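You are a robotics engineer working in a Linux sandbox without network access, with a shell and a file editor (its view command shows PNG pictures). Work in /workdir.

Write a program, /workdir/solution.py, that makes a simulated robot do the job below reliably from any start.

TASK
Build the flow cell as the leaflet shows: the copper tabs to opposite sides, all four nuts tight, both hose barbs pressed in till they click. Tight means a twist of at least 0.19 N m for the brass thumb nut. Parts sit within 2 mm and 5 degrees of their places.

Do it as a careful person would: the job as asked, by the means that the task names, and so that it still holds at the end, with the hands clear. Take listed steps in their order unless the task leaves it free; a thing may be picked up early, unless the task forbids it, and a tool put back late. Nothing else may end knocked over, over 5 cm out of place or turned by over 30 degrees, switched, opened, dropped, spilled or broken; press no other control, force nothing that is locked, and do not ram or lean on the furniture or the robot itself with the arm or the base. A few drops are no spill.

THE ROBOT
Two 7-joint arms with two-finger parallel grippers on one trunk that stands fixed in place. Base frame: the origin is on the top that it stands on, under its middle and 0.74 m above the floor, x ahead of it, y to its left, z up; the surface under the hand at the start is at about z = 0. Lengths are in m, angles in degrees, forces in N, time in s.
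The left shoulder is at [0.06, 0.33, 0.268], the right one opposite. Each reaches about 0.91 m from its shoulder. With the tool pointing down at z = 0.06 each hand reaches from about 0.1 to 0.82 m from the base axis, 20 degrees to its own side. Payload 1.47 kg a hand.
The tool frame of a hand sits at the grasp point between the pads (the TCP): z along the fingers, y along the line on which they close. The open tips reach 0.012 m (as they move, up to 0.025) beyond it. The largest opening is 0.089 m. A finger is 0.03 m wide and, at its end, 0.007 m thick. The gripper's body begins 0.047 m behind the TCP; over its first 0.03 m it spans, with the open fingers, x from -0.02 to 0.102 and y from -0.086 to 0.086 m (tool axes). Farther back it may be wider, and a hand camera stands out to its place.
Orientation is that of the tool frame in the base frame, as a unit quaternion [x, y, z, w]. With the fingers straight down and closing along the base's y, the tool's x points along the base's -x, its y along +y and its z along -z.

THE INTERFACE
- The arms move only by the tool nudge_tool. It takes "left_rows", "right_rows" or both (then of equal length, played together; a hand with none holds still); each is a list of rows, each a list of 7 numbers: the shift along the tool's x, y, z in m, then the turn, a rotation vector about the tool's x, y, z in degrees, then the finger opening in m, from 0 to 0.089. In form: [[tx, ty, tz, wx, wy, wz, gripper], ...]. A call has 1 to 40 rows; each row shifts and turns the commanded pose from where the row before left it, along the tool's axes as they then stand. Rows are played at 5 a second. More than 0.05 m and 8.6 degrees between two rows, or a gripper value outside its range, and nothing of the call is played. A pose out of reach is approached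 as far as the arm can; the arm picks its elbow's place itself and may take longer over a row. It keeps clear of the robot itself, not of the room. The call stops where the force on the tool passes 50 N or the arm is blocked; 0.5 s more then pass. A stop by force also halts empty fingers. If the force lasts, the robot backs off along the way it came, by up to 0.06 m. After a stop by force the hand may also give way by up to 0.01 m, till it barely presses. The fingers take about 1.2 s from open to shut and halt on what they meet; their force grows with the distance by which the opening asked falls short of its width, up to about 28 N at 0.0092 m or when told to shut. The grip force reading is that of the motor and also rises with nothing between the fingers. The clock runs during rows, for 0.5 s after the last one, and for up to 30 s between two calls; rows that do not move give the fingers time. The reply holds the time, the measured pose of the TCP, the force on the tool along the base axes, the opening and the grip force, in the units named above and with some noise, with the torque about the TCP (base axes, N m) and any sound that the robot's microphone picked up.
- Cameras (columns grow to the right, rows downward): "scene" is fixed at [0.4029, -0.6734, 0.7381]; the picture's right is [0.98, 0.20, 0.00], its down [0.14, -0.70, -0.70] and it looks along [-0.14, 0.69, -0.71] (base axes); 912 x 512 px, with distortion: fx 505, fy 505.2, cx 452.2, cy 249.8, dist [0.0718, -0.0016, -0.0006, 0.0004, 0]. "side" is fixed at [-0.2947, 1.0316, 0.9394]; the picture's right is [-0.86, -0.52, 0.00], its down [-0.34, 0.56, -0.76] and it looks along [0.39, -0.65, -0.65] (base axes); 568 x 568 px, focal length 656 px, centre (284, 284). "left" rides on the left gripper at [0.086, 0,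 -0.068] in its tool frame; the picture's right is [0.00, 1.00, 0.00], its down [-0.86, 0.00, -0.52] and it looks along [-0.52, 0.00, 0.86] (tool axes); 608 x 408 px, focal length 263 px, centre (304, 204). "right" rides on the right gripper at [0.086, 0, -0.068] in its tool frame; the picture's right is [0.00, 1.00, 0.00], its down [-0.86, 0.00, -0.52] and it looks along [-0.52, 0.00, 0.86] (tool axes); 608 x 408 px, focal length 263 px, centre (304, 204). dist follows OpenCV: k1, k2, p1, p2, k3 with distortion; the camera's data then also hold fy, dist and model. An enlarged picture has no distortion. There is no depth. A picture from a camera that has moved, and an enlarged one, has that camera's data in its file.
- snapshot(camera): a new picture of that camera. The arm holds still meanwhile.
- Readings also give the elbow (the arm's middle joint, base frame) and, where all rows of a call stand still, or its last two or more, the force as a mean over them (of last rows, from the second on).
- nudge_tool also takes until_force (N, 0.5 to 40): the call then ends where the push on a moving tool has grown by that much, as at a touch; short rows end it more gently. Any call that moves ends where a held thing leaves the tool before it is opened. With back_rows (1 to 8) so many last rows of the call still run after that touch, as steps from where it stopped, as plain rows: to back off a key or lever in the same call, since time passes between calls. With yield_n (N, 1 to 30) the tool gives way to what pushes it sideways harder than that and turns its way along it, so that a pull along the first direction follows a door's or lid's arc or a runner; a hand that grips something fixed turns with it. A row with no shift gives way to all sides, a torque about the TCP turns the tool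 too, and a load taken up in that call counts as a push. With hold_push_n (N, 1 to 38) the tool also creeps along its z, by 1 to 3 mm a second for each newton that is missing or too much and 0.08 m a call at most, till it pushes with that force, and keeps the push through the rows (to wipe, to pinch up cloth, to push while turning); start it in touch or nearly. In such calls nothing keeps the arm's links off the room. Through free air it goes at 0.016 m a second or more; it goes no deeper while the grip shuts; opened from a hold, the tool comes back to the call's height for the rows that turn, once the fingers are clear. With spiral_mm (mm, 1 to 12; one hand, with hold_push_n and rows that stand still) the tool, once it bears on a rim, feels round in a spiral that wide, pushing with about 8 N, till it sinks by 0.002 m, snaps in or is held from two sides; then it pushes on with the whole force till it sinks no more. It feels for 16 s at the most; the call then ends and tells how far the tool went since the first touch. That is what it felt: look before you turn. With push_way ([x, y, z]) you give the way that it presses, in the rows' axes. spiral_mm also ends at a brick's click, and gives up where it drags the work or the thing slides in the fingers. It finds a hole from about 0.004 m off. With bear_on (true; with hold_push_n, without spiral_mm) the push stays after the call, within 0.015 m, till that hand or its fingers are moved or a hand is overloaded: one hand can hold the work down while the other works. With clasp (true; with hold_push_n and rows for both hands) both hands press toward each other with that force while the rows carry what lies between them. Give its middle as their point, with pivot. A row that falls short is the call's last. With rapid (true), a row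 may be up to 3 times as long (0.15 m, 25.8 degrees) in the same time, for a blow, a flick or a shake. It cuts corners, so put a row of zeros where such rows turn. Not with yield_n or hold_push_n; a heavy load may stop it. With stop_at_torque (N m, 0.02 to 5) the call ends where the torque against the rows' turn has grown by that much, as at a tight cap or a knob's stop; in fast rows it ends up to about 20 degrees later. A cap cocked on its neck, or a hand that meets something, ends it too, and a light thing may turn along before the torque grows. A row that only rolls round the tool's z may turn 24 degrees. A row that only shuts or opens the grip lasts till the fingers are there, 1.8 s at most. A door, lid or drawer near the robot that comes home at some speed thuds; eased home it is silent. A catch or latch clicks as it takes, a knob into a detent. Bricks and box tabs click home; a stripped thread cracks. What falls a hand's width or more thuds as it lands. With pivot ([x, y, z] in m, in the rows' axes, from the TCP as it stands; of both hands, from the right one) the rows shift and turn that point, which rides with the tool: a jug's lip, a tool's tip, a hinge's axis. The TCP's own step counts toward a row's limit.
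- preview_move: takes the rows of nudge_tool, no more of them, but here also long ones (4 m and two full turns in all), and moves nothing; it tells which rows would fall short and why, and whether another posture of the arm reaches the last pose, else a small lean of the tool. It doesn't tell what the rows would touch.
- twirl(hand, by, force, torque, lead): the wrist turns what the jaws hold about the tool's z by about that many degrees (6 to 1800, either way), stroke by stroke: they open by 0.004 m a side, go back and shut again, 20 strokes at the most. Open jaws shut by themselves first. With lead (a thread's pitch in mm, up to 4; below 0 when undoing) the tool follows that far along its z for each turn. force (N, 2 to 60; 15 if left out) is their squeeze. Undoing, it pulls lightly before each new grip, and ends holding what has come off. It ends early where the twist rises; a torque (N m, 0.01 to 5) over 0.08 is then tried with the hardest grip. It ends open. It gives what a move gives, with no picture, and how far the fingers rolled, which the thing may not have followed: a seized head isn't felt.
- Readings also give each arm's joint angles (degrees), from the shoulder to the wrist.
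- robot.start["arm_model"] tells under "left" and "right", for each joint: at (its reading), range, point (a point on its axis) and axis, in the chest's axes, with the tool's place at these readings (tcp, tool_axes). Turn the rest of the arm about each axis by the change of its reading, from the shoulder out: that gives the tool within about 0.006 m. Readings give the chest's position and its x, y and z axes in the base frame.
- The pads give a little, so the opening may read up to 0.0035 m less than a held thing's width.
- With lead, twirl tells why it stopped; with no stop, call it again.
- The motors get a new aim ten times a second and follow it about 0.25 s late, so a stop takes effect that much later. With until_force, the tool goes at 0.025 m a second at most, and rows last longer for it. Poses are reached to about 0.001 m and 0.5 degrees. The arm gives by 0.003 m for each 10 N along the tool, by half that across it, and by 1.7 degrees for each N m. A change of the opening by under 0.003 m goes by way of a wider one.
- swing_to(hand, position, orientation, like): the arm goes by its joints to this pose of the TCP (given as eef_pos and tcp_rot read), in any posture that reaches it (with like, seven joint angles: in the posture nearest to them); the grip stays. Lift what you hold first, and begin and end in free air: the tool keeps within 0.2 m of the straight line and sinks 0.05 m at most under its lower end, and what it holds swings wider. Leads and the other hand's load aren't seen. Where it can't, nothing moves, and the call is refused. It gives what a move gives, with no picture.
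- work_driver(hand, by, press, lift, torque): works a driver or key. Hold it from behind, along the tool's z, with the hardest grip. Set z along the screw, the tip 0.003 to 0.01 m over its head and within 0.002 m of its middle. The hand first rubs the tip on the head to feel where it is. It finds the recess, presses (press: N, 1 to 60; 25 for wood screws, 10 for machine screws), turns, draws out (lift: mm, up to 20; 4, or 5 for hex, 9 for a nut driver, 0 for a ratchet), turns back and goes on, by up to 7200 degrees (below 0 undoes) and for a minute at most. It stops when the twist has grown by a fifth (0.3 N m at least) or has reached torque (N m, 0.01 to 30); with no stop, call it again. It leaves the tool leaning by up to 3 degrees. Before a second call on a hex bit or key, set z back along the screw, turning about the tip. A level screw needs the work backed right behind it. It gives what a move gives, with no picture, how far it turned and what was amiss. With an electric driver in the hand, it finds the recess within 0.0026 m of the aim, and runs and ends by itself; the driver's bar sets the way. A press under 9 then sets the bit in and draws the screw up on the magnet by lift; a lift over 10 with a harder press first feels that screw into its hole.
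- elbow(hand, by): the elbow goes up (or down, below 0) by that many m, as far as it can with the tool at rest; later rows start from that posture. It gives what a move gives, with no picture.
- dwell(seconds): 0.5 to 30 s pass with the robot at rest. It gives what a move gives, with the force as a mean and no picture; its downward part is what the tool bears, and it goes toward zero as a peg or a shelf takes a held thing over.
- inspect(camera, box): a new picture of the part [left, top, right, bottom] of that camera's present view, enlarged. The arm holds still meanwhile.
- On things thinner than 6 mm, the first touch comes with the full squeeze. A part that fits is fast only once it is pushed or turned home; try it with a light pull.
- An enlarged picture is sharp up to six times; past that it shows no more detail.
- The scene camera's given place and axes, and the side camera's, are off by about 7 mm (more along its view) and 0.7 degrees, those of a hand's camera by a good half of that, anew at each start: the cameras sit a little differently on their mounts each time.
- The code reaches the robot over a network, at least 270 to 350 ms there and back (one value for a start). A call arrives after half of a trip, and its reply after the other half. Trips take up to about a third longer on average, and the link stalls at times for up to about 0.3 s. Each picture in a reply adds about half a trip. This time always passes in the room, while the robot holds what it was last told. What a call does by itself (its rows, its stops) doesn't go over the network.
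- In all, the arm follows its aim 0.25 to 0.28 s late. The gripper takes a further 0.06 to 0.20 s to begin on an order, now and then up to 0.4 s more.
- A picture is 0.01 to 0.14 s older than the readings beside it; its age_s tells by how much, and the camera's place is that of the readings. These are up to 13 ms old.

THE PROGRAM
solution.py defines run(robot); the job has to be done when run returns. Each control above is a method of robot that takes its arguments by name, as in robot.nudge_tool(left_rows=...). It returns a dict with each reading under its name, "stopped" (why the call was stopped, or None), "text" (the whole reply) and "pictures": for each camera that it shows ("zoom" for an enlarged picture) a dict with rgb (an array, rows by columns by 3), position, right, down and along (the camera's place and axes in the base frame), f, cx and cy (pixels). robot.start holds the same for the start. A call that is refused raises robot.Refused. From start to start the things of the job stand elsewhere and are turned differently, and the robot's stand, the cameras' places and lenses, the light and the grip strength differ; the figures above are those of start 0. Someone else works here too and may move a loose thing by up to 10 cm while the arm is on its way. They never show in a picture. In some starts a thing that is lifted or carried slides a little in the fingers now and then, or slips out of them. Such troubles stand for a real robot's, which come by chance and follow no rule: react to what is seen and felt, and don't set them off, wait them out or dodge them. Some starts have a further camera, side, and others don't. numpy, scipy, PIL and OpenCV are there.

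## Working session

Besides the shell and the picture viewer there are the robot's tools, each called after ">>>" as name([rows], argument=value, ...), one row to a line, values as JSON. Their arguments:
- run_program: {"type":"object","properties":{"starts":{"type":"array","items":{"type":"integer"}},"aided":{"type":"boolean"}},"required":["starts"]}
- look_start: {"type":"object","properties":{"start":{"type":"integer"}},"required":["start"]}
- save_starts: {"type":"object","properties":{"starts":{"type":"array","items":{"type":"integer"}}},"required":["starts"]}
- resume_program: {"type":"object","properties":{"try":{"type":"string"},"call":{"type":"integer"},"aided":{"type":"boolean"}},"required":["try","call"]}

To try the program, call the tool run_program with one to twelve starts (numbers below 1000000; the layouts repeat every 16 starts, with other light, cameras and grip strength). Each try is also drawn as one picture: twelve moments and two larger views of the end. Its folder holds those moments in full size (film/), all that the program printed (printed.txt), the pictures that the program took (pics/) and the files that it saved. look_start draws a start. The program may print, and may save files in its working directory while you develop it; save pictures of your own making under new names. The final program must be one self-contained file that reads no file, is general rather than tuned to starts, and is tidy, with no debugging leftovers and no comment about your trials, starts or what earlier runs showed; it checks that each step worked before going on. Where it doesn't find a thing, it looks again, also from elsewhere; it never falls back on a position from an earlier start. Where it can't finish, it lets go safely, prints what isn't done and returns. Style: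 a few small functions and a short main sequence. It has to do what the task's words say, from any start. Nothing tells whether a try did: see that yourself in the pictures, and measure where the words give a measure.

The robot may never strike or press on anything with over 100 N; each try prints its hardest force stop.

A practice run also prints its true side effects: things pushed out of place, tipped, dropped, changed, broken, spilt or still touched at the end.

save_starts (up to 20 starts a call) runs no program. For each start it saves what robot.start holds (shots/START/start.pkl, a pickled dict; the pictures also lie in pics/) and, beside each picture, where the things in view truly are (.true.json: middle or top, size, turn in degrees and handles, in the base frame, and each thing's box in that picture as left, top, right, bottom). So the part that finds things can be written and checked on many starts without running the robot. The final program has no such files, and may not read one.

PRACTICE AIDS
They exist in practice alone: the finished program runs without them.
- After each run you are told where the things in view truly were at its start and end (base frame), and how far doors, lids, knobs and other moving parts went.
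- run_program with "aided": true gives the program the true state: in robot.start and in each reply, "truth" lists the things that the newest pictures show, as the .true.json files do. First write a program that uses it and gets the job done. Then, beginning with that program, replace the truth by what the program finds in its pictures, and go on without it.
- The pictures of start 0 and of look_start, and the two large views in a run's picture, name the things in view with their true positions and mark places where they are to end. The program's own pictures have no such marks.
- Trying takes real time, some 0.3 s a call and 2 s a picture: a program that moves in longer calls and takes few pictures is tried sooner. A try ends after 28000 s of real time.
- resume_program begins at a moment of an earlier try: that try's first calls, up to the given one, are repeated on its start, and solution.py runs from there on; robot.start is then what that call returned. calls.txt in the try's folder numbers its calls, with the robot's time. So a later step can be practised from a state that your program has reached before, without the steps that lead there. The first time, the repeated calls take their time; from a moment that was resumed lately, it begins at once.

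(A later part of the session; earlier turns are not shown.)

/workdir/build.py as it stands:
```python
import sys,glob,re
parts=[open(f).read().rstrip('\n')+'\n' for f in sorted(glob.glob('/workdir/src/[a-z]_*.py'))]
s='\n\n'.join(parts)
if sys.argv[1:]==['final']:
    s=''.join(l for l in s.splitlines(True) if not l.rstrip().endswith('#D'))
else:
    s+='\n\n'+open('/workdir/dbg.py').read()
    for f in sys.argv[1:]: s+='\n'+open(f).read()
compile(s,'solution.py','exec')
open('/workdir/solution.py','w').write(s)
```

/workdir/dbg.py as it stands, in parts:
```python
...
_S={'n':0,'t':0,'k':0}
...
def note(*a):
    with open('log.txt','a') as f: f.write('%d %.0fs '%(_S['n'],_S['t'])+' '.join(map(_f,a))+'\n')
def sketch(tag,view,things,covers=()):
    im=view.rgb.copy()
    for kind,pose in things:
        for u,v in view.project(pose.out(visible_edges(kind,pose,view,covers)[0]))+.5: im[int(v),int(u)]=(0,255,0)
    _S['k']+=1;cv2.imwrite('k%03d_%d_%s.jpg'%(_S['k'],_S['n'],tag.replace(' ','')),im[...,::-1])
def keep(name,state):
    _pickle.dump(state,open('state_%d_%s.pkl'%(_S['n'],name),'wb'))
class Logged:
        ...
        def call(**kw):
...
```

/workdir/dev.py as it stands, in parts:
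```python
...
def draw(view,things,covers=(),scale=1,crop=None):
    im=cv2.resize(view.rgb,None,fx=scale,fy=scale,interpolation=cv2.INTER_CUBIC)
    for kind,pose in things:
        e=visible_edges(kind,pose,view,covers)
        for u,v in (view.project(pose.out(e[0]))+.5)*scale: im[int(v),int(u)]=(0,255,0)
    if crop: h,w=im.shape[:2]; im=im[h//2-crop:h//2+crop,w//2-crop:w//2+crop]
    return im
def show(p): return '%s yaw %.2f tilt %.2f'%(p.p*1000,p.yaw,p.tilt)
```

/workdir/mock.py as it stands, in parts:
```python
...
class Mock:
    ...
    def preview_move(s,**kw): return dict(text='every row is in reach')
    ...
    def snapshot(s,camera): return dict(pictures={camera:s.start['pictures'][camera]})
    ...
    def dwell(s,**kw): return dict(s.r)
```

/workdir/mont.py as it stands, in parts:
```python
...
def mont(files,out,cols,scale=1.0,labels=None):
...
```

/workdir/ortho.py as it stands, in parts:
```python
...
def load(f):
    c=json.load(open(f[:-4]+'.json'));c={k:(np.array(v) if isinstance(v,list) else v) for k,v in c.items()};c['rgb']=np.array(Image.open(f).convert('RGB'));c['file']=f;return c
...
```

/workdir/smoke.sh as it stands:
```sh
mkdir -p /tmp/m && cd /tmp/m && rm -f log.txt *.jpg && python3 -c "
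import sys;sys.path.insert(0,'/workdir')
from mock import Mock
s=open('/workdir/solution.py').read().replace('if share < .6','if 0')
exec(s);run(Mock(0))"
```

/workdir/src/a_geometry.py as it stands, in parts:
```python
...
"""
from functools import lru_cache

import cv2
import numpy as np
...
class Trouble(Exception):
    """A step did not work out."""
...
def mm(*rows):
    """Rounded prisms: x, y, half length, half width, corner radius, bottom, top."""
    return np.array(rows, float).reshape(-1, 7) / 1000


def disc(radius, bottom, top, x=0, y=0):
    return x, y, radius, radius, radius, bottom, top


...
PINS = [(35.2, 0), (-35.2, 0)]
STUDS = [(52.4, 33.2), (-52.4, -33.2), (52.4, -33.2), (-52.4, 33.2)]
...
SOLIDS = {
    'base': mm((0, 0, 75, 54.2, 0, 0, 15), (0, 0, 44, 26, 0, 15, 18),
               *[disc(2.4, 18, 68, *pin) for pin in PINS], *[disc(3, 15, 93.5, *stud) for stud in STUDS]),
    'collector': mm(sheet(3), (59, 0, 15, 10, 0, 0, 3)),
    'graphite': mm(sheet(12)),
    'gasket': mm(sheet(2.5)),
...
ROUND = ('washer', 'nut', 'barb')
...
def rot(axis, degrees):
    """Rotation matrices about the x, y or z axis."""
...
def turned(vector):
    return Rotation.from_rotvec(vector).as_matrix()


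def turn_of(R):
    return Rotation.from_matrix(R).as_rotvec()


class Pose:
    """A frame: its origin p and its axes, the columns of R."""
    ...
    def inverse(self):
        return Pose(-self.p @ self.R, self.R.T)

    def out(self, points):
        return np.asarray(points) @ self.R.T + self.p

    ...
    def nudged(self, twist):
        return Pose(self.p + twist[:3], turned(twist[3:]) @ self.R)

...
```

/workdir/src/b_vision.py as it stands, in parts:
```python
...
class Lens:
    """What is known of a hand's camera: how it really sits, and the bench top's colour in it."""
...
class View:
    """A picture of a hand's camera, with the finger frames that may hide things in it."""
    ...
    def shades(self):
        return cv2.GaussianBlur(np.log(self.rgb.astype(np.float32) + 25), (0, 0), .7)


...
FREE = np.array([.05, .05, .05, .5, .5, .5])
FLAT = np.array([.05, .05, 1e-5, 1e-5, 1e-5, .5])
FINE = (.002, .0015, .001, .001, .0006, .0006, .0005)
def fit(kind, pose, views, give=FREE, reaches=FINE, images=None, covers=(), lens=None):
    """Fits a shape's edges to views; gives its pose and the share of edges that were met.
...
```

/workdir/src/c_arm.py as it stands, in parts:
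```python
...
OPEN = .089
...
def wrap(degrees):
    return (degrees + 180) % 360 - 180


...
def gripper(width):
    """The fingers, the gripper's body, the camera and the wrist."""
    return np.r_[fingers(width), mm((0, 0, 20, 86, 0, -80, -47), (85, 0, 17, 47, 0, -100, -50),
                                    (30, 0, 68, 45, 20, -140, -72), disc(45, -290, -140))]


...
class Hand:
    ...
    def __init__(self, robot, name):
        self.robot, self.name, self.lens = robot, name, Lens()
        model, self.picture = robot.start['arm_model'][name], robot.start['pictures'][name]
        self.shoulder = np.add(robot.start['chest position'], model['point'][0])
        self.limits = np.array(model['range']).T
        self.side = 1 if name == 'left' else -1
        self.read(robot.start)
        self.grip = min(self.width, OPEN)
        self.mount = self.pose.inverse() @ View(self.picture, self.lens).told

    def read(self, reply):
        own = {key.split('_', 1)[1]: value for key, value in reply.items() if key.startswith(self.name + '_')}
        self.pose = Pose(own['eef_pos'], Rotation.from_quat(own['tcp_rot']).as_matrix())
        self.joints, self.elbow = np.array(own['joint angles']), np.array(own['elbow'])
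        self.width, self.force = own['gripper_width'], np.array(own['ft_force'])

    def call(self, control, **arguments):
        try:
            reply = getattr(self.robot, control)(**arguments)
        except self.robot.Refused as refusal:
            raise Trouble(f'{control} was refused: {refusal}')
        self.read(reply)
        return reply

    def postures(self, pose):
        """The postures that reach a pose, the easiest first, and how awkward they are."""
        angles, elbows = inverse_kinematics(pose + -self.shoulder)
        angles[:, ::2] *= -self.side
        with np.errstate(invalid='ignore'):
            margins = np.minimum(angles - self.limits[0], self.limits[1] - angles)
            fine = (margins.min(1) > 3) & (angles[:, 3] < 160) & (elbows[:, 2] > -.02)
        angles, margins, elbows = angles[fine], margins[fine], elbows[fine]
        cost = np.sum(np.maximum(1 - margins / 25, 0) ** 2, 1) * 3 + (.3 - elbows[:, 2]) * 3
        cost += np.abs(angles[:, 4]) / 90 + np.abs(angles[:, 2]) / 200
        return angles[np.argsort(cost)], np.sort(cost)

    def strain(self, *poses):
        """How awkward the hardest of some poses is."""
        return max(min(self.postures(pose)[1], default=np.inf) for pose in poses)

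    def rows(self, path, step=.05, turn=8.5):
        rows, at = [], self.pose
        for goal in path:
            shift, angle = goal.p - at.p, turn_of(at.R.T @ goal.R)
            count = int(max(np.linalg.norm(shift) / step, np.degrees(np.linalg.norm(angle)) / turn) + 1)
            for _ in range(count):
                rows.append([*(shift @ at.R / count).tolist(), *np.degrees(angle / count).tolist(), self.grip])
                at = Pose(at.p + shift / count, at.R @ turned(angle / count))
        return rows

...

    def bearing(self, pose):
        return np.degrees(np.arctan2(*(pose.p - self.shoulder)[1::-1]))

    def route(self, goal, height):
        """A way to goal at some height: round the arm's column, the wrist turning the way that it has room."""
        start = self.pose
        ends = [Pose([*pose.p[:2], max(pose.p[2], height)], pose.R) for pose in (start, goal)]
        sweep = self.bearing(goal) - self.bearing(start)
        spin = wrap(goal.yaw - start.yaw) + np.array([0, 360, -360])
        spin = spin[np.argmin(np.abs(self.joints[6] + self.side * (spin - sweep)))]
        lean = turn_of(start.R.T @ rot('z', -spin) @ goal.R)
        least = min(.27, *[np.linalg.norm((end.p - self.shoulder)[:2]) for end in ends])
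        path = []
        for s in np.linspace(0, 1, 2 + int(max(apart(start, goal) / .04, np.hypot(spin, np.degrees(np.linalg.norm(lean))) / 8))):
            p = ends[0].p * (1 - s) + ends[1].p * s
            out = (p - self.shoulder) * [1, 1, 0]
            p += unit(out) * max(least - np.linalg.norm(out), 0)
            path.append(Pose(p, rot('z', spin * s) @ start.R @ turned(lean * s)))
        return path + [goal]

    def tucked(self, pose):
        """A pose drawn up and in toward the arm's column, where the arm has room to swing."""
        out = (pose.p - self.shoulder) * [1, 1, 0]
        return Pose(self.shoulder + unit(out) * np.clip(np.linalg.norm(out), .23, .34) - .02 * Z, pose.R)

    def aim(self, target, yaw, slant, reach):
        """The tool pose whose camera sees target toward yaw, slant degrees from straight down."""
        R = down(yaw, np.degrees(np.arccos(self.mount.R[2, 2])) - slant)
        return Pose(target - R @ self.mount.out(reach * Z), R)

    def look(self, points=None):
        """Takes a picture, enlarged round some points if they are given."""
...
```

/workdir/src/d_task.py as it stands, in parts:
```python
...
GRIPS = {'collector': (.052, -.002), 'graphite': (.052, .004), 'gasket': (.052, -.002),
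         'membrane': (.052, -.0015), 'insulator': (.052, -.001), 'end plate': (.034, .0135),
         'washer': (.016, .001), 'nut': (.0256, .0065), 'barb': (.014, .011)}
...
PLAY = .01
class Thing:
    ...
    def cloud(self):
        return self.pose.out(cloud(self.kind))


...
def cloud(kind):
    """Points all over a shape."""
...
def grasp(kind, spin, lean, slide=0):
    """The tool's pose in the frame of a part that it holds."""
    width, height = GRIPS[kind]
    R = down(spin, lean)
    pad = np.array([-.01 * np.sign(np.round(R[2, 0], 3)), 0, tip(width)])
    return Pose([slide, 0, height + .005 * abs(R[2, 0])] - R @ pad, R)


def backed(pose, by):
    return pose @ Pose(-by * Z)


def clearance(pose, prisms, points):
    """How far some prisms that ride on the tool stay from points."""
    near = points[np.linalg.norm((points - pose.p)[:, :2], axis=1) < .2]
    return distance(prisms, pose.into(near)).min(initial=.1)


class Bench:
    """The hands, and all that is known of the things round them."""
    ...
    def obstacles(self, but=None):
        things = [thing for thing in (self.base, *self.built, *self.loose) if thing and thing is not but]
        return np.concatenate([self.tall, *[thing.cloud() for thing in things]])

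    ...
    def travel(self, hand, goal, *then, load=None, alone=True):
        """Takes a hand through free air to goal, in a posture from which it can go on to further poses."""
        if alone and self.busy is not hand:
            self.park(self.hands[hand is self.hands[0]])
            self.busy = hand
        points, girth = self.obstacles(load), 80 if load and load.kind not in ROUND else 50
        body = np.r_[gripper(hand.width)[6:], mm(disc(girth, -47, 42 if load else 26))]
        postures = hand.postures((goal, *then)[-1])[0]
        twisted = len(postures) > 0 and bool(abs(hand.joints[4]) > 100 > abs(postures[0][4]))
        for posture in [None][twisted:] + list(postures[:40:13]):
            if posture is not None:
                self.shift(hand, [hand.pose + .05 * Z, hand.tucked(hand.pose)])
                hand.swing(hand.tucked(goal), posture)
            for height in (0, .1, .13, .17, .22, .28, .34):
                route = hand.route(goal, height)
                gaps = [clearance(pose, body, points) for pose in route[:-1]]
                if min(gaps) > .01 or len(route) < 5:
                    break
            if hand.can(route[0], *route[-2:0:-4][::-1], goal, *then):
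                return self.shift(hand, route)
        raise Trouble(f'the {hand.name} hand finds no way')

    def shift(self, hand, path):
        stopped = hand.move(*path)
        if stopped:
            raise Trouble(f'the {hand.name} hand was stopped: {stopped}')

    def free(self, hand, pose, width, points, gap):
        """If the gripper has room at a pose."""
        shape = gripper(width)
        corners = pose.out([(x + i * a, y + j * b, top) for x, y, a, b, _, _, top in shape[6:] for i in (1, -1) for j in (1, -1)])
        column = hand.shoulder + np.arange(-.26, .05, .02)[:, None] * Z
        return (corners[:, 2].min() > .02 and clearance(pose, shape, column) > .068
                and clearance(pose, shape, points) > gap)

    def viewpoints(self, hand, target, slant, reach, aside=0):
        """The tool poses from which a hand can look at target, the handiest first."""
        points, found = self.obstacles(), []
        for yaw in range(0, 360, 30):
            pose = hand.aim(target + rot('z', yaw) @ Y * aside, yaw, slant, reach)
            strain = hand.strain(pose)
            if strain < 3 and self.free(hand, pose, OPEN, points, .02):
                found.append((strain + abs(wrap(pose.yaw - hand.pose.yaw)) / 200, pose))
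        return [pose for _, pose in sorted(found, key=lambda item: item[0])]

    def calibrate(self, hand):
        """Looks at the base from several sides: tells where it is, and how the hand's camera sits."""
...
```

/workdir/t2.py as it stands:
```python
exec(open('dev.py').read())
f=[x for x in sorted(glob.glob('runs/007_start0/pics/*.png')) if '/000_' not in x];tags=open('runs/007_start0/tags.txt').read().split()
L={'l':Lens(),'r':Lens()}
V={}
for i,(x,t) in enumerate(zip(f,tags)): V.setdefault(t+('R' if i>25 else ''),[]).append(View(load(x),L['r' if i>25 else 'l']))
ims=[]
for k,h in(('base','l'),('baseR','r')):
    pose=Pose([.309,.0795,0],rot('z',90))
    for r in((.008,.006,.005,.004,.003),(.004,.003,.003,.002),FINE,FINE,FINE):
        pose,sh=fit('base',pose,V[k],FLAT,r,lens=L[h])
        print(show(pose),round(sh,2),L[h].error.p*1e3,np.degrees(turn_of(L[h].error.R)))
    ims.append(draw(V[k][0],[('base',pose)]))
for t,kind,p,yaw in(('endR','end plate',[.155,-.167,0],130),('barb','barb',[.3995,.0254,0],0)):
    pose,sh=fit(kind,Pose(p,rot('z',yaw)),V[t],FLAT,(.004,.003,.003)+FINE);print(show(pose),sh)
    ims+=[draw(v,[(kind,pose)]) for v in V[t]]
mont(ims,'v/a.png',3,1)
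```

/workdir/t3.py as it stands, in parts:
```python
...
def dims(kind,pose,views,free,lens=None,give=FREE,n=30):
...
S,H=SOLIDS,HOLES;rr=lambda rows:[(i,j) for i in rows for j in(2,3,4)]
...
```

View /workdir/v/a.png

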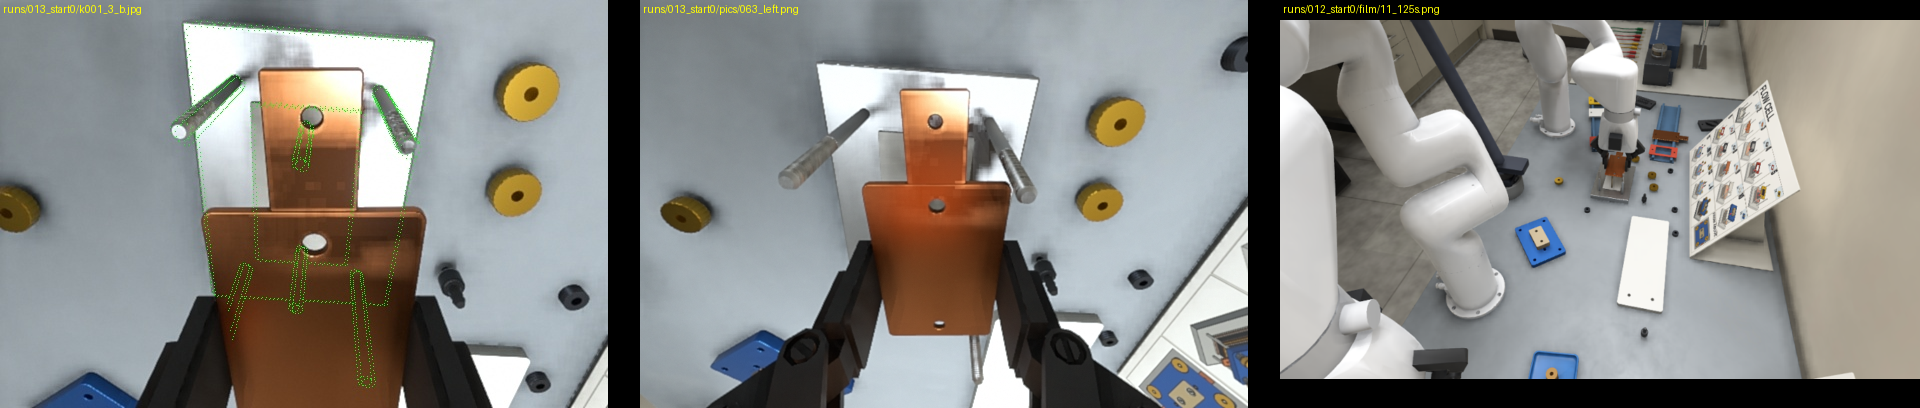

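```bash
cd /workdir
python3 - <<'E'
s=open('src/c_arm.py').read()
s=s.replace("        self.grip = min(self.width, OPEN)\n","        self.aim, self.grip = self.pose, min(self.width, OPEN)\n")
s=s.replace('''    def call(self, control, **arguments):
        try:''','''    def call(self, control, aim=None, **arguments):
        """Uses a control that moves the arm, and keeps track of the pose that the arm was told."""
        try:''')
s=s.replace('''        self.read(reply)
        return reply
''','''        self.read(reply)
        if aim is None or reply['stopped']:
            aim = self.pose
        self.aim = aim.nudged(.35 * np.r_[self.pose.p - aim.p, turn_of(self.pose.R @ aim.R.T)])
        return reply
''')
a=s.index("    def rows(self");b=s.index("    def bearing")
s=s[:a]+'''    def rows(self, path, step, turn=8.5):
        """The rows that lead along a path, each with the pose that it ends in."""
        rows, at = [], self.aim
        for goal in path:
            shift, angle = goal.p - at.p, turn_of(at.R.T @ goal.R)
            count = int(max(np.linalg.norm(shift) / step, np.degrees(np.linalg.norm(angle)) / turn) + 1)
            for _ in range(count):
                row = [*(shift @ at.R / count).tolist(), *np.degrees(angle / count).tolist(), self.grip]
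                at = Pose(at.p + shift / count, at.R @ turned(angle / count))
                rows.append((row, at))
        return rows

    def can(self, *path):
        """If the arm gets along a path from where it stands."""
        text = self.robot.preview_move(**{self.name + '_rows': [row for row, _ in self.rows(path, 1, 170)]})['text']
        note('preview', text[:400]) if 'every row is in reach' not in text else None  #D
        return 'every row is in reach' in text

    def move(self, *path, step=.045, **options):
        """Goes straight from pose to pose; tells why it stopped, if it did."""
        rows = self.rows([*path, path[-1]], step)
        for first in range(0, len(rows), 40):
            batch, poses = zip(*rows[first:first + 40])
            reply = self.call('nudge_tool', poses[-1], **{self.name + '_rows': list(batch)}, **options)
            if reply['stopped']:
                return reply['stopped']

    def shift(self, *path, step=.045):
        """A move through free air, which nothing should stop."""
        stopped = self.move(*path, step=step)
        if stopped:
            raise Trouble(f'the {self.name} hand was {stopped}')

    def set_grip(self, opening):
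        self.grip = float(np.clip(opening, 0, OPEN))
        self.call('nudge_tool', self.aim, **{self.name + '_rows': [[0] * 6 + [self.grip]] * 2})

    def swing(self, pose, posture):
        self.call('swing_to', pose, hand=self.name, position=pose.p.tolist(), like=posture.tolist(),
                  orientation=Rotation.from_matrix(pose.R).as_quat().tolist())

'''+s[b:]
s=s.replace("        start = self.pose\n        ends","        start = self.aim\n        ends")
s=s.replace("def aim(self, target","def facing(self, target")
open('src/c_arm.py','w').write(s)
s=open('src/d_task.py').read()
s=s.replace("hand.aim(target","hand.facing(target")
s=s.replace("self.shift(hand, [hand.pose + .05 * Z, hand.tucked(hand.pose)])","hand.shift(hand.aim + .05 * Z, hand.tucked(hand.aim))")
s=s.replace("return self.shift(hand, route)","return hand.shift(*route)")
a=s.index("    def shift(self");b=s.index("    def free(")
s=s[:a]+s[b:]
s+='''
    def fixtures(self):
        """What stands on the base, and may hide parts of it."""
        return [(thing.pose, SOLIDS[thing.kind]) for thing in self.built]

    def move_base(self, pose):
        shift = pose @ self.base.pose.inverse()
        for thing in (self.base, *self.built):
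            thing.pose = shift @ thing.pose

    def deliveries(self, hand, thing, held, target):
        """The poses that a held part can be given at target, the handiest first, with their cost."""
        points, found = self.obstacles(thing), []
        points = points[points[:, 2] > target.p[2] + .004]
        for spin in range(0, 360, 20) if thing.kind in ROUND else (0,):
            pose = target @ Pose(R=rot('z', spin))
            tool = pose @ held.inverse()
            if self.free(hand, tool + .002 * Z, GRIPS[thing.kind][0] + .005, points, .001):
                gap = clearance(tool, gripper(GRIPS[thing.kind][0] + .005), points)
                found.append((hand.strain(tool, tool + .07 * Z) + 100 * max(.006 - gap, 0), pose))
        return sorted((item for item in found if item[0] < 4), key=lambda item: item[0])

    def plans(self, thing, target, hands):
        """Ways to take a thing up, the best first: the hand, and its tool's pose in the thing's frame."""
        kind, points, found = thing.kind, self.obstacles(thing), []
        spins = range(0, 360, 15) if kind in ROUND else (0, 180)
        slides = (0, .012, -.012, .024, -.024) if SOLIDS[kind][0, 2] == .044 else (0,)
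        for lean, hand in product((0, 15, -15, 30, -30, 45, -45), hands):
            if found and min(cost for cost, _, _ in found) < abs(lean) / 10:
                break
            delivery = {}
            for spin, slide in product(spins, slides):
                hold = grasp(kind, spin, lean, slide)
                tool = thing.pose @ hold
                cost = abs(lean) / 10 + 60 * abs(slide) + (tool.tilt / 40) ** 2 + .4 * (hand is not self.busy)
                cost += hand.strain(tool, backed(tool, .07))
                if cost > 12 or tool.R[2, 2] > -.6 or not self.free(hand, tool, GRIPS[kind][0] + PLAY, points, -.001):
                    continue
                key = kind in ROUND or (spin, slide)
                if key not in delivery:
                    ways = self.deliveries(hand, thing, hold.inverse(), target) if target else [(0, None)]
                    delivery[key] = ways[0][0] if ways and not (lean and kind == 'nut') else 4
                gap = clearance(tool, gripper(GRIPS[kind][0] + PLAY), points)
                found.append((cost + delivery[key] + 200 * max(.008 - gap, 0), hand, hold))
        return [plan[1:] for plan in sorted(found, key=lambda plan: plan[0])]
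'''
open('src/d_task.py','w').write(s)
s=open('src/a_geometry.py').read()
s=s.replace("from functools import lru_cache\n","from functools import lru_cache\nfrom itertools import product\n")
open('src/a_geometry.py','w').write(s)
E
cat > exp1.py <<'E'
def feel(hand,goal,step,force=4):
    return hand.move(goal,step=step,until_force=force)
def pick(b,thing,target):
    kind=thing.kind;width=GRIPS[kind][0]
    hand,g=b.plans(thing,target,b.hands[:1])[0]
    note('PLAN',kind,g,thing.pose@g)
    hand.grip=width+PLAY
    vp=b.viewpoints(hand,thing.middle,42,.2)
    gy=(thing.pose@g).yaw
    vp=[p for p in vp if abs(wrap(p.yaw-gy))>40]
    b.travel(hand,min(vp,key=lambda p:abs(wrap(p.yaw-gy))))
    hand.look()
    views=[hand.look(thing.cloud())]
    b.travel(hand,backed(thing.pose@g,.075),thing.pose@g)
    views.append(hand.look(thing.cloud()))
    pose,sh=fit(kind,thing.pose,views,FLAT,(.004,.003,.003,.002))
    pose,sh=fit(kind,pose,views,FREE*[1,1,1,1,1,1e-4 if kind in ROUND else 1])
    note('measured',kind,pose,sh)
    for v in views: sketch(kind,v,[(kind,pose)])
    if pose.tilt<6: pose=Pose(pose.p,rot('z',pose.yaw))
    thing.pose=pose;at=pose@g
    hand.move(backed(at,.022))
    st=feel(hand,backed(at,.004),.004); st=st or feel(hand,at,.001)
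    note('at',at,st)
    if st: hand.move(hand.aim+.001*Z)
    hand.set_grip(0)
    held=hand.pose.inverse()@pose
    held.p[1]=0;held.R=g.R.T
    hand.move(hand.aim+.012*Z,step=.005)
    return hand,held
def inhand(b,hand,kind,held):
    v=hand.look(np.r_[(hand.pose@held).out(cloud(kind)),b.base.cloud()])
    pose,sh=fit(kind,hand.pose@held,[v],FREE/20*[1,1,1,1,1,1e-4 if kind in ROUND else 1])
    cov=b.fixtures()+[(pose,SOLIDS[kind])]
    base,sb=fit('base',b.base.pose,[v],FLAT,covers=cov)
    sketch('held'+kind,v,[(kind,pose),('base',base)])
    new=hand.pose.inverse()@pose
    note('in hand',kind,held,'->',new,np.degrees(turn_of(new.R@held.R.T)),sh,'base',base,sb)
    return new
def put(b,hand,thing,held,seat,entry):
    kind=thing.kind
    seat=b.deliveries(hand,thing,held,b.base.pose@seat)[0][1]
    over=Pose([*seat.p[:2],entry+.006],seat.R)
    b.travel(hand,over@held.inverse()+(.11-entry)*Z,seat@held.inverse(),load=thing)
    hand.move(over@held.inverse())
    h2=inhand(b,hand,kind,held)
    if kind not in ROUND: held=h2
    else: held.p=h2.p
    hand.move((over+-.003*Z)@held.inverse())
    note('over',hand.pose@held,'want',over)
    st=feel(hand,(over+-.011*Z)@held.inverse(),.001,8)
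    note('entry',hand.pose@held,st)
    if kind in('nut','barb'): return hand,held
    if st: inhand(b,hand,kind,held);raise Trouble('blocked')
    if entry-seat.p[2]>.012: st=feel(hand,(seat+.005*Z)@held.inverse(),.003,10)
    st=st or feel(hand,(seat+-.002*Z)@held.inverse(),.001,5)
    note('seated',hand.pose@held,'want',seat,st)
    hand.set_grip(GRIPS[kind][0]+.006)
    hand.move(hand.aim+.01*Z,step=.005)
    hand.move(Pose([*hand.aim.p[:2],max(.135,hand.aim.p[2]+.06)],hand.aim.R))
    b.loose.remove(thing);thing.pose=seat
    v=hand.look(b.base.cloud())
    base,sb=fit('base',b.base.pose,[v],FLAT,covers=b.fixtures()+[(seat,SOLIDS[kind])])
    pose,sh=fit(kind,seat,[v],FREE/10,covers=[(base,SOLIDS['base'][2:])])
    sketch('put'+kind,v,[(kind,pose)],[(base,SOLIDS['base'][2:])])
    note('placed',base.inverse()@pose,sh,'base',base,sb)
    b.built.append(thing);b.move_base(base)
def T(k,x,y,z,yaw=0): return Thing(k,Pose([x,y,z],rot('z',yaw)))
def run(robot):
  try:
    robot=Logged(robot)
    b=Bench(robot);L,R=b.hands
    b.base=T('base',.309,.080,0,90)
    b.tall=np.array([(.524+z*.45,y,z) for z in np.arange(0,.28,.015) for y in np.arange(-.13,.29,.015)])
    P=[T('collector',.443,.4215,.014,-2),T('graphite',.34,.547,0,158),T('gasket',.438,.251,.014,-2),T('membrane',.179,.512,.014,13),T('gasket',.237,.264,.014,13),T('graphite',.595,.442,0,-164),T('collector',.441,.336,.014,-2),T('insulator',.198,.429,.014,13),T('end plate',.155,-.167,0,130)]
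    W=[T('washer',.467,.172,0),T('washer',.488,.011,0),T('washer',.493,-.073,0),T('washer',.25,-.038,0)]
    N=[T('nut',.413,.136,0),T('nut',.354,.204,0),T('nut',.423,.084,0),T('barb',.4,.024,0)]
    b.loose=P+W+N
    b.calibrate(L)
    z=.018
    for i,t in enumerate(P):
        seat=Pose([0,0,z],rot('z',180*(i==6)))
        if t.kind!='collector':
            seat=min((seat,seat@Pose(R=rot('z',180))),key=lambda s:L.strain(b.base.pose@s@b.plans(t,None,[L])[0][1]))
        put(b,*(lambda h,held:(h,t,held))(*pick(b,t,b.base.pose@seat)),seat,.094 if i==8 else .069)
        z+=SOLIDS[t.kind][0,6]
    for t,(x,y) in zip(W,STUDS):
        seat=Pose([x/1e3,y/1e3,z])
        put(b,*(lambda h,held:(h,t,held))(*pick(b,t,b.base.pose@seat)),seat,.094)
    t=N[0];seat=Pose([.0524,.0332,z+.008])
    h,held=put(b,*(lambda h,held:(h,t,held))(*pick(b,t,b.base.pose@seat)),seat,.094)
    keep('nut',(b.base.pose.p,b.base.pose.R,L.lens.error.p,L.lens.error.R,held.p,held.R))
    r=h.call('twirl',hand='left',by=360,lead=1,force=15,torque=.25);note(r['text'][-900:])
    print('done')
  except Trouble as e: print('trouble',e)
E
python3 build.py exp1.py; sh smoke.sh; grep -E "PLAN" /tmp/m/log.txt
```

```text
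done
21 0s PLAN collector (0.0 0.0 20.3 y-0.0 t0.0) (443.0 421.5 34.3 y-2.0 t0.0)
46 0s PLAN graphite (0.0 0.0 26.3 y180.0 t0.0) (340.0 547.0 26.3 y-22.0 t0.0)
70 0s PLAN gasket (0.0 0.0 20.3 y-0.0 t0.0) (438.0 251.0 34.3 y-2.0 t0.0)
95 0s PLAN membrane (0.0 0.0 20.8 y180.0 t0.0) (179.0 512.0 34.8 y-167.0 t0.0)
121 0s PLAN gasket (0.0 0.0 20.3 y180.0 t0.0) (237.0 264.0 34.3 y-167.0 t0.0)
146 0s PLAN graphite (0.0 0.0 26.3 y180.0 t0.0) (595.0 442.0 26.3 y16.0 t0.0)
170 0s PLAN collector (0.0 0.0 20.3 y-0.0 t0.0) (441.0 336.0 34.3 y-2.0 t0.0)
195 0s PLAN insulator (12.0 0.0 21.3 y180.0 t0.0) (209.7 431.7 35.3 y-167.0 t0.0)
220 0s PLAN end plate (0.0 0.0 37.9 y180.0 t0.0) (155.0 -167.0 37.9 y-50.0 t0.0)
244 0s PLAN washer (0.0 0.0 26.0 y-150.0 t0.0) (467.0 172.0 26.0 y-150.0 t0.0)
268 0s PLAN washer (0.0 0.0 26.0 y-165.0 t0.0) (488.0 11.0 26.0 y-165.0 t0.0)
292 0s PLAN washer (0.0 0.0 26.0 y180.0 t0.0) (493.0 -73.0 26.0 y180.0 t0.0)
318 0s PLAN washer (0.0 0.0 26.0 y-75.0 t0.0) (250.0 -38.0 26.0 y-75.0 t0.0)
342 0s PLAN nut (0.0 0.0 31.4 y30.0 t0.0) (413.0 136.0 31.4 y30.0 t0.0)
```

>>> run_program(starts=[0])

```text
start 0: the program ran to its end; ended at 345 s after 204 calls; force stops 0; side effects: fc insulator is still touched; picture: runs/014_start0/film.png
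truly, at the start (base frame, m): current collector middle [0.458, 0.421, 0.016], turned -2.0 degrees; graphite plate middle [0.34, 0.547, 0.006], turned 158.0 degrees; gasket middle [0.438, 0.251, 0.015], turned -2.0 degrees; membrane frame middle [0.179, 0.512, 0.016], turned 13.0 degrees; gasket middle [0.237, 0.264, 0.015], turned 13.0 degrees; graphite plate middle [0.595, 0.442, 0.006], turned -164.0 degrees; current collector middle [0.456, 0.336, 0.016], turned -2.0 degrees; insulator plate middle [0.198, 0.429, 0.017], turned 13.0 degrees; end plate middle [0.155, -0.167, 0.013], turned 130.0 degrees; spring washer middle [0.467, 0.172, 0.004], turned -32.0 degrees; spring washer middle [0.488, 0.011, 0.004], turned -104.0 degrees; spring washer middle [0.493, -0.073, 0.004], turned -111.0 degrees; spring washer middle [0.25, -0.038, 0.004], turned -32.0 degrees; brass thumb nut middle [0.413, 0.136, 0.007], turned 14.0 degrees; brass thumb nut middle [0.354, 0.204, 0.007], turned -172.0 degrees; brass thumb nut middle [0.423, 0.084, 0.007], turned 14.0 degrees
truly, at the end (base frame, m): current collector middle [0.31, 0.095, 0.021], turned 90.0 degrees; graphite plate middle [0.31, 0.08, 0.028], turned 90.0 degrees; gasket middle [0.31, 0.08, 0.035], turned -90.0 degrees; membrane frame middle [0.31, 0.08, 0.038], turned 90.0 degrees; gasket middle [0.31, 0.08, 0.041], turned 90.0 degrees; graphite plate middle [0.31, 0.08, 0.049], turned 90.0 degrees; current collector middle [0.31, 0.065, 0.056], turned -90.0 degrees; insulator plate middle [0.237, 0.46, 0.229], turned 13.0 degrees; end plate middle [0.155, -0.167, 0.013], turned 130.0 degrees; spring washer middle [0.467, 0.172, 0.004], turned -32.0 degrees; spring washer middle [0.488, 0.011, 0.004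], turned -104.0 degrees; spring washer middle [0.493, -0.073, 0.004], turned -111.0 degrees; spring washer middle [0.25, -0.038, 0.004], turned -32.0 degrees; brass thumb nut middle [0.413, 0.136, 0.007], turned 14.0 degrees; brass thumb nut middle [0.354, 0.204, 0.007], turned -172.0 degrees; brass thumb nut middle [0.423, 0.084, 0.007], turned 14.0 degrees
trouble swing_to was refused: it found no way there; nothing moved
```

```bash
cd /workdir && d=$(ls -d runs/*_start0 | tail -1); grep -v -E "^[0-9]+ [0-9]+s     . nudge [0-9]+  " $d/log.txt | sed 's/stopped in row/STOP/; s/(left hand): the force on the tool changed.*//' | grep -v "until_force.*[0-9] *$" | grep -v "until_force.*\] *$" | cut -c1-210
```

```text
18 35s calibrated left (309.2 79.4 0.0 y89.9 t0.0) 0.805 [2.8 0.5 2.6] [-0.3 -2.2  1.4]
18 35s PLAN collector (0.0 0.0 20.3 y-0.0 t0.0) (443.0 421.5 34.3 y-2.0 t0.0)
25 48s measured collector (442.9 420.6 13.3 y-2.0 t0.3) 0.987
28 53s at (442.9 420.6 33.6 y-2.0 t0.0) None
34 63s in hand collector (-0.5 0.0 20.9 y-0.0 t0.0) -> (-0.9 -0.6 20.7 y0.1 t0.3) [-0.1  0.3  0.1] 0.957 base (309.6 79.2 0.0 y90.0 t0.0) 0.764
35 64s over (308.9 79.5 72.3 y89.8 t0.2) want (309.2 79.4 75.0 y89.9 t0.0)
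36 67s entry (309.4 79.0 64.1 y90.1 t0.1) None
38 73s     l nudge 9 {'until_force': 5} (310.1 79.7 40.6 y90.2 t0.5) F [0.5 0.4 1.3] w51.8/27 J [-30 3 73 153 -5 26 138] {'stopped': 'STOP 7 (left hand): FORCE', 'stopped in row 7 (left hand)': "the force on th
38 73s seated (309.4 78.7 19.9 y90.1 t0.2) want (309.2 79.4 18.0 y89.9 t0.0) STOP 7 
42 78s placed (0.9 0.2 19.3 y0.1 t0.3) 0.895 base (309.1 79.3 0.0 y90.0 t0.0) 0.852
42 78s PLAN graphite (0.0 0.0 26.3 y180.0 t0.0) (340.0 547.0 26.3 y-22.0 t0.0)
49 87s measured graphite (339.6 546.7 -0.6 y157.9 t0.5) 0.937
52 93s at (339.6 546.7 25.7 y-22.1 t0.0) None
58 102s in hand graphite (0.7 0.0 26.4 y180.0 t0.0) -> (1.1 0.4 26.0 y180.0 t0.3) [ 0.   0.3 -0. ] 0.905 base (309.5 79.9 0.0 y89.8 t0.0) 0.773
59 104s over (308.9 79.8 72.1 y89.9 t0.2) want (309.1 79.3 75.0 y90.0 t0.0)
60 107s entry (309.3 79.5 64.7 y90.0 t0.3) None
62 113s     l nudge 9 {'until_force': 5} (309.6 80.2 47.9 y-90.0 t0.3) F [1.5 1.1 0.3] w52.0/27 J [9 -1 36 153 1 28 -45] {'stopped': 'STOP 7 (left hand): FORCE', 'stopped in row 7 (left hand)': "the force on th
62 113s seated (309.2 79.3 21.9 y90.0 t0.1) want (309.1 79.3 21.0 y90.0 t0.0) STOP 7 
66 118s placed (-0.8 0.4 21.3 y-0.0 t0.4) 0.805 base (309.2 79.8 -0.0 y90.0 t0.0) 0.814
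66 118s PLAN gasket (0.0 0.0 20.3 y-0.0 t0.0) (438.0 251.0 34.3 y-2.0 t0.0)
73 125s measured gasket (437.3 250.9 13.3 y-1.9 t0.2) 0.956
76 131s at (437.3 250.9 33.6 y-1.9 t0.0) None
82 140s in hand gasket (-0.1 0.0 20.5 y-0.0 t0.0) -> (0.5 0.3 20.1 y-0.0 t0.2) [ 0.   0.2 -0. ] 0.982 base (309.5 79.9 -0.0 y89.7 t0.0) 0.741
83 142s over (309.5 80.1 72.1 y-90.0 t0.2) want (309.2 79.8 75.0 y-90.0 t0.0)
84 145s entry (309.5 79.6 64.3 y-90.0 t0.5) None
86 150s     l nudge 8 {'until_force': 5} (309.8 80.2 56.0 y-90.0 t0.1) F [ 0.  -0.3 -0.1] w52.1/27 J [16 -2 29 153 2 30 -47] {'stopped': 'STOP 4 (left hand): FORCE', 'stopped in row 4 (left hand)': "the force o
86 150s seated (309.5 79.7 35.9 y-90.0 t0.2) want (309.2 79.8 33.0 y-90.0 t0.0) STOP 4 
90 154s placed (-0.8 0.3 33.6 y179.9 t0.2) 0.907 base (309.3 79.7 -0.0 y90.0 t0.0) 0.816
90 154s PLAN membrane (0.0 0.0 20.8 y180.0 t0.0) (179.0 512.0 34.8 y-167.0 t0.0)
97 167s measured membrane (178.0 511.8 13.4 y13.1 t0.3) 0.991
100 173s at (178.0 511.8 34.2 y-166.9 t0.0) None
107 188s in hand membrane (-0.1 0.0 21.0 y180.0 t0.0) -> (-1.0 0.7 20.7 y179.9 t0.5) [-0.4  0.3 -0.1] 0.959 base (309.3 80.1 -0.0 y89.8 t0.0) 0.764
108 189s over (308.5 78.5 72.4 y89.9 t0.2) want (309.3 79.7 75.0 y90.0 t0.0)
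109 192s entry (309.2 79.7 63.1 y89.9 t0.1) None
111 197s     l nudge 8 {'until_force': 5} (309.3 78.5 58.4 y-90.2 t0.5) F [0.3 0.9 0.4] w52.0/27 J [22 -3 23 153 1 30 -46] {'stopped': 'STOP 6 (left hand): FORCE', 'stopped in row 6 (left hand)': "the force on 
111 197s seated (308.8 79.5 37.7 y89.9 t0.1) want (309.3 79.7 35.5 y90.0 t0.0) STOP 6 
115 201s placed (-0.6 0.3 35.6 y-0.2 t0.5) 0.957 base (309.4 79.8 -0.0 y90.0 t0.0) 0.814
115 201s PLAN gasket (0.0 0.0 20.3 y180.0 t0.0) (237.0 264.0 34.3 y-167.0 t0.0)
122 209s measured gasket (235.9 263.2 13.3 y13.1 t0.2) 0.992
125 216s at (235.9 263.2 33.6 y-166.9 t0.0) None
131 224s in hand gasket (0.6 0.0 20.3 y180.0 t0.0) -> (-0.4 0.7 19.6 y-179.7 t0.1) [0.  0.1 0.3] 0.996 base (309.6 80.0 -0.0 y89.8 t0.0) 0.706
132 226s over (309.1 80.3 71.1 y90.0 t0.2) want (309.4 79.8 75.0 y90.0 t0.0)
133 229s entry (309.0 79.4 64.9 y89.9 t0.2) None
135 233s     l nudge 8 {'until_force': 5} (310.0 79.4 62.6 y-89.7 t0.4) F [0.3 0.8 1.3] w52.1/27 J [79 -4 -35 152 -4 31 -41] {'stopped': 'STOP 5 (left hand): FORCE', 'stopped in row 5 (left hand)': "the force o
135 233s seated (309.3 79.9 43.0 y90.0 t0.3) want (309.4 79.8 39.5 y90.0 t0.0) STOP 5 
139 237s placed (-0.4 0.1 39.5 y0.2 t0.2) 0.939 base (309.3 79.6 -0.0 y90.0 t0.0) 0.815
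139 237s PLAN graphite (0.0 0.0 26.3 y180.0 t0.0) (595.0 442.0 26.3 y16.0 t0.0)
146 248s measured graphite (594.2 441.5 -0.7 y-164.0 t0.1) 0.943
149 254s at (594.2 441.5 25.6 y16.0 t0.0) None
155 263s in hand graphite (0.3 0.0 27.0 y180.0 t0.0) -> (1.9 0.5 26.6 y-179.9 t0.4) [-0.3  0.3  0.1] 0.905 base (309.2 79.8 -0.0 y90.3 t0.0) 0.795
156 265s over (309.7 79.4 72.2 y90.0 t0.4) want (309.3 79.6 75.0 y90.0 t0.0)
157 268s entry (309.7 79.3 64.2 y90.0 t0.4) None
159 273s     l nudge 8 {'until_force': 5} (310.2 81.2 68.9 y-89.8 t0.1) F [-1.   0.9  0.5] w52.1/27 J [76 -5 -32 152 -5 32 -41] {'stopped': 'STOP 8 (left hand): FORCE', 'stopped in row 8 (left hand)': "the forc
159 273s seated (309.8 79.2 42.3 y90.0 t0.4) want (309.3 79.6 42.0 y90.0 t0.0) STOP 8 
163 277s placed (-0.9 -0.4 41.9 y0.0 t0.3) 0.831 base (309.2 79.6 -0.0 y90.0 t0.0) 0.772
163 277s PLAN collector (0.0 0.0 20.3 y-0.0 t0.0) (441.0 336.0 34.3 y-2.0 t0.0)
170 285s measured collector (440.3 335.7 13.2 y-1.9 t0.3) 0.978
173 291s at (440.3 335.7 33.5 y-1.9 t0.0) None
179 300s in hand collector (-1.1 0.0 20.5 y-0.0 t0.0) -> (-0.2 0.8 20.2 y0.2 t0.2) [0.  0.2 0.2] 0.929 base (309.2 80.0 -0.0 y89.8 t0.0) 0.748
180 302s over (309.2 79.8 72.0 y-90.4 t0.2) want (309.2 79.6 75.0 y-90.0 t0.0)
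181 305s entry (309.1 79.8 64.0 y-89.8 t0.2) None
182 306s     l nudge 3 {'until_force': 10} (309.6 79.4 78.5 y-89.6 t0.5) F [ 0.1  0.1 -1.4] w52.1/27 J   
183 308s     l nudge 8 {'until_force': 5} (309.8 79.1 77.1 y-89.7 t0.4) F [ 0.7  0.8 -1. ] w52.1/28 J [82 -7 -38 152 -8 34 -38] {'stopped': 'STOP 5 (left hand): FORCE', 'stopped in row 5 (left hand)': "the forc
183 308s seated (309.0 79.5 56.9 y-89.9 t0.2) want (309.2 79.6 54.0 y-90.0 t0.0) STOP 5 
187 312s placed (-0.2 0.2 53.5 y-179.9 t0.4) 0.920 base (309.4 79.6 -0.0 y90.0 t0.0) 0.769
187 312s PLAN insulator (12.0 0.0 21.3 y180.0 t0.0) (209.7 431.7 35.3 y-167.0 t0.0)
192 321s preview left hand would fall short: row 5 (row 5: joint 4, 7 at its end (1 is at the shoulder); short by 0.058 m and 0.0 degrees; another posture of the arm reaches the last pose)
194 330s     l swing 0  (250.4 459.3 248.0 y-167.1 t0.2) F [-0.6  0.3  0.6] w62.5/0 J [34 -32 -46 133 156 -72 14]  
197 332s measured insulator (197.0 429.0 13.6 y13.1 t0.1) 0.986
200 338s at (208.7 431.7 34.9 y-166.9 t0.0) None
204 344s   REFUSED swing_to it found no way there; nothing moved
```

```bash
cd /workdir && cat > t5.py <<'E'
exec(open('t3.py').read().split("ims=[]\nS[")[0])
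import re
f=sorted(glob.glob('runs/014_start0/pics/*zoom.png'))
lens=Lens();W=[View(load(x),lens) for x in f]
for v in W: v.sh=v.shades()
B=W[:5]
for top,pad,pin,stud in((15,18,68,93.5),(16,19,69,94.5),(15.5,19,69,94.5)):
    S['base']=mm((0,0,75,54.2,0,0,top),(0,0,44,26,0,top,pad),*[disc(2.4,pad,pin,*p) for p in PINS],*[disc(3,top,stud,*p) for p in STUDS])
    lens.error=Pose();pose=Pose([.309,.08,0],rot('z',90))
    for r in((.01,.008,.006,.005,.004),(.004,.003,.003,.002),FINE,FINE): pose,sh=fit('base',pose,B,FLAT,r,lens=lens)
    print(top,pad,show(pose),round(sh,3),lens.error.p*1e3,np.degrees(turn_of(lens.error.R)))
    for k,i,p,y in(('collector',5,(.443,.4206,.014),-2),('graphite',9,(.3396,.5467,0),158),('gasket',13,(.4373,.251,.014),-2),('membrane',17,(.178,.512,.014),13)):
        q,sh=fit(k,Pose(p,rot('z',y)),W[i:i+2]);print('   ',k,show(q),round(sh,2))
pose=dims('base',pose,B,dict(a=(S,[(0,2)]),b=(S,[(0,3)]),top=(S,[(0,6),(1,5)]),pa=(S,[(1,2)]),pb=(S,[(1,3)]),ptop=(S,[(1,6)]),px=(S,[(2,0),(3,0)]),pr=(S,rr((2,3))),pt=(S,[(2,6),(3,6)]),sx=(S,[(i,0) for i in range(4,8)]),sy=(S,[(i,1) for i in range(4,8)]),sr=(S,rr(range(4,8))),st=(S,[(i,6) for i in range(4,8)])),None,FLAT,15)
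mont([draw(B[1],[('base',pose)],scale=3),draw(B[3],[('base',pose)],scale=3)],'v/a.png',2,.55)
E
python3 t5.py | sed 's/np.float64//g'
```

```text
15 18 [309.2   79.42   0.  ] yaw 89.92 tilt 0.00 0.805 [2.83 0.47 2.65] [-0.03 -0.22  0.14]
    collector [442.95 420.63  13.32] yaw -1.96 tilt 0.35 0.99
    graphite [339.56 546.67  -0.64] yaw 157.90 tilt 0.49 0.94
    gasket [437.33 250.88  13.33] yaw -1.92 tilt 0.16 0.96
    membrane [178.01 511.85  13.39] yaw 13.14 tilt 0.27 0.99
16 19 [309.2  79.4  -0. ] yaw 89.93 tilt 0.00 0.805 [2.91 0.76 1.88] [-0.11 -0.24  0.12]
    collector [443.01 420.61  14.23] yaw -1.87 tilt 0.32 0.98
    graphite [339.61 546.64   0.25] yaw 157.87 tilt 0.35 0.85
    gasket [437.23 250.88  14.19] yaw -1.91 tilt 0.29 0.95
    membrane [178.12 511.86  14.23] yaw 13.16 tilt 0.41 0.97
15.5 19 [309.09  79.34   0.  ] yaw 89.98 tilt 0.00 0.804 [2.71 1.08 1.78] [ 0.01 -0.2   0.09]
    collector [443.09 420.63  14.11] yaw -1.79 tilt 0.37 0.97
    graphite [339.65 546.73   0.18] yaw 157.92 tilt 0.44 0.84
    gasket [437.25 250.91  14.03] yaw -1.84 tilt 0.28 0.89
    membrane [178.14 511.8   14.04] yaw 13.25 tilt 0.45 0.96
base [309.1   79.37   0.  ] yaw 90.03 tilt 0.00 0.83 {'a': (74.6), 'b': (54.5), 'top': (15.3), 'pa': (44.0), 'pb': (25.8), 'ptop': (18.9), 'px': (35.3), 'pr': (2.3), 'pt': (68.7), 'sx': (52.3), 'sy': (33.2), 'sr': (2.9), 'st': (94.4)}
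```

```bash
cd /workdir && python3 - <<'E'
s=open('src/a_geometry.py').read()
a=s.index("    'base': mm(");b=s.index("    'collector': mm(sheet")
s=s[:a]+"""    'base': mm((0, 0, 74.8, 54.4, 0, 0, 15.6), (0, 0, 44, 26, 0, 15.6, 19),
               *[disc(2.4, 19, 69, *pin) for pin in PINS], *[disc(3, 15.6, 94.5, *stud) for stud in STUDS]),
"""+s[b:]
open('src/a_geometry.py','w').write(s)
s=open('src/c_arm.py').read()
s=s.replace("(angles[:, 3] < 160)","(angles[:, 3] < 154)")
a=s.index("    def swing(self");b=s.index("    def bearing")
s=s[:a]+'''    def swing(self, pose, posture):
        """Changes the arm's posture on the way to a pose, in stages so that the tool strays little."""
        joints, route = self.joints, self.route(pose, 0)
        stages = int(np.abs(posture - joints).max() / 70) + 1
        for stage in range(1, stages + 1):
            goal = route[(len(route) - 1) * stage // stages]
            like = joints + (posture - joints) * stage / stages
            self.call('swing_to', goal, hand=self.name, position=goal.p.tolist(), like=like.tolist(),
                      orientation=Rotation.from_matrix(goal.R).as_quat().tolist())

'''+s[b:]
open('src/c_arm.py','w').write(s)
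s=open('src/d_task.py').read()
s=s.replace("twisted = len(postures) > 0 and bool(","twisted = not load and len(postures) > 0 and bool(")
open('src/d_task.py','w').write(s)
s=open('exp1.py').read()
s=s.replace("    b.calibrate(L)\n    z=.018\n","""    _S['n']=187;b.busy=L;b.base.pose=Pose([.3094,.0796,0],rot('z',90));L.lens.error=Pose([.0028,.0009,.0018],turned(np.radians([-.05,-.22,.1])))
    L.picture=R.picture=robot.start['pictures']['left']
    z=.019
""")
s=s.replace("        if t.kind!='collector':","        if i<7: b.loose.remove(t);t.pose=b.base.pose@seat;b.built.append(t);z+=SOLIDS[t.kind][0,6];continue\n        if t.kind!='collector':")
s=s.replace("    robot=Logged(robot)\n","    robot=Logged(robot);fixstart(robot)\n")
open('exp1.py','w').write(s)
import pickle,base64
st=pickle.load(open('shots/0/start.pkl','rb'))
open('dbg.py','a').write('''
def fixstart(robot):
    """After a resume robot.start is only a reply: add what the true start holds."""
    st=dict(robot.start);robot.start=st
    for h in('left','right'):
        r=robot._r.snapshot(camera=h);st['pictures']=dict(st.get('pictures') or {},**r['pictures'])
    if 'left_eef_pos' not in st: st.update({k:v for k,v in robot._r.dwell(seconds=.5).items() if k!='pictures'});_S['n']+=1
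    st.setdefault('arm_model',{h:dict(point=[[.06,y,0]],range=%r) for h,y in(('left',.33),('right',-.33))});_S['n']+=2
'''%st['arm_model']['left']['range'])
E
python3 build.py exp1.py; sh smoke.sh; grep -E "PLAN" /tmp/m/log.txt | head -3
cat > lg.sh <<'E'
# short log of a try: lg.sh DIR
grep -v -E "^[0-9]+ [0-9]+s     . nudge [0-9]+  [^{]*$" $1/log.txt | grep -v -E "until_force': [0-9]+\} [^{]*$" | sed -E "s/stopped in row/STOP/g; s/\((left|right) hand\): the force on the tool changed.*//; s/ \(left hand\)': .*//; s/, 'STOP.*//; s/J \[[^]]*\] \{/{/" | cut -c1-${2:-200}
E
```

```text
done
187 0s PLAN insulator (-3.9 0.0 24.4 y-0.0 t15.0) (194.2 428.1 38.4 y13.0 t15.0)
211 0s PLAN end plate (0.0 0.0 37.9 y180.0 t0.0) (155.0 -167.0 37.9 y-50.0 t0.0)
235 0s PLAN washer (2.3 -2.3 29.0 y135.0 t15.0) (469.3 169.7 29.0 y135.0 t15.0)
```

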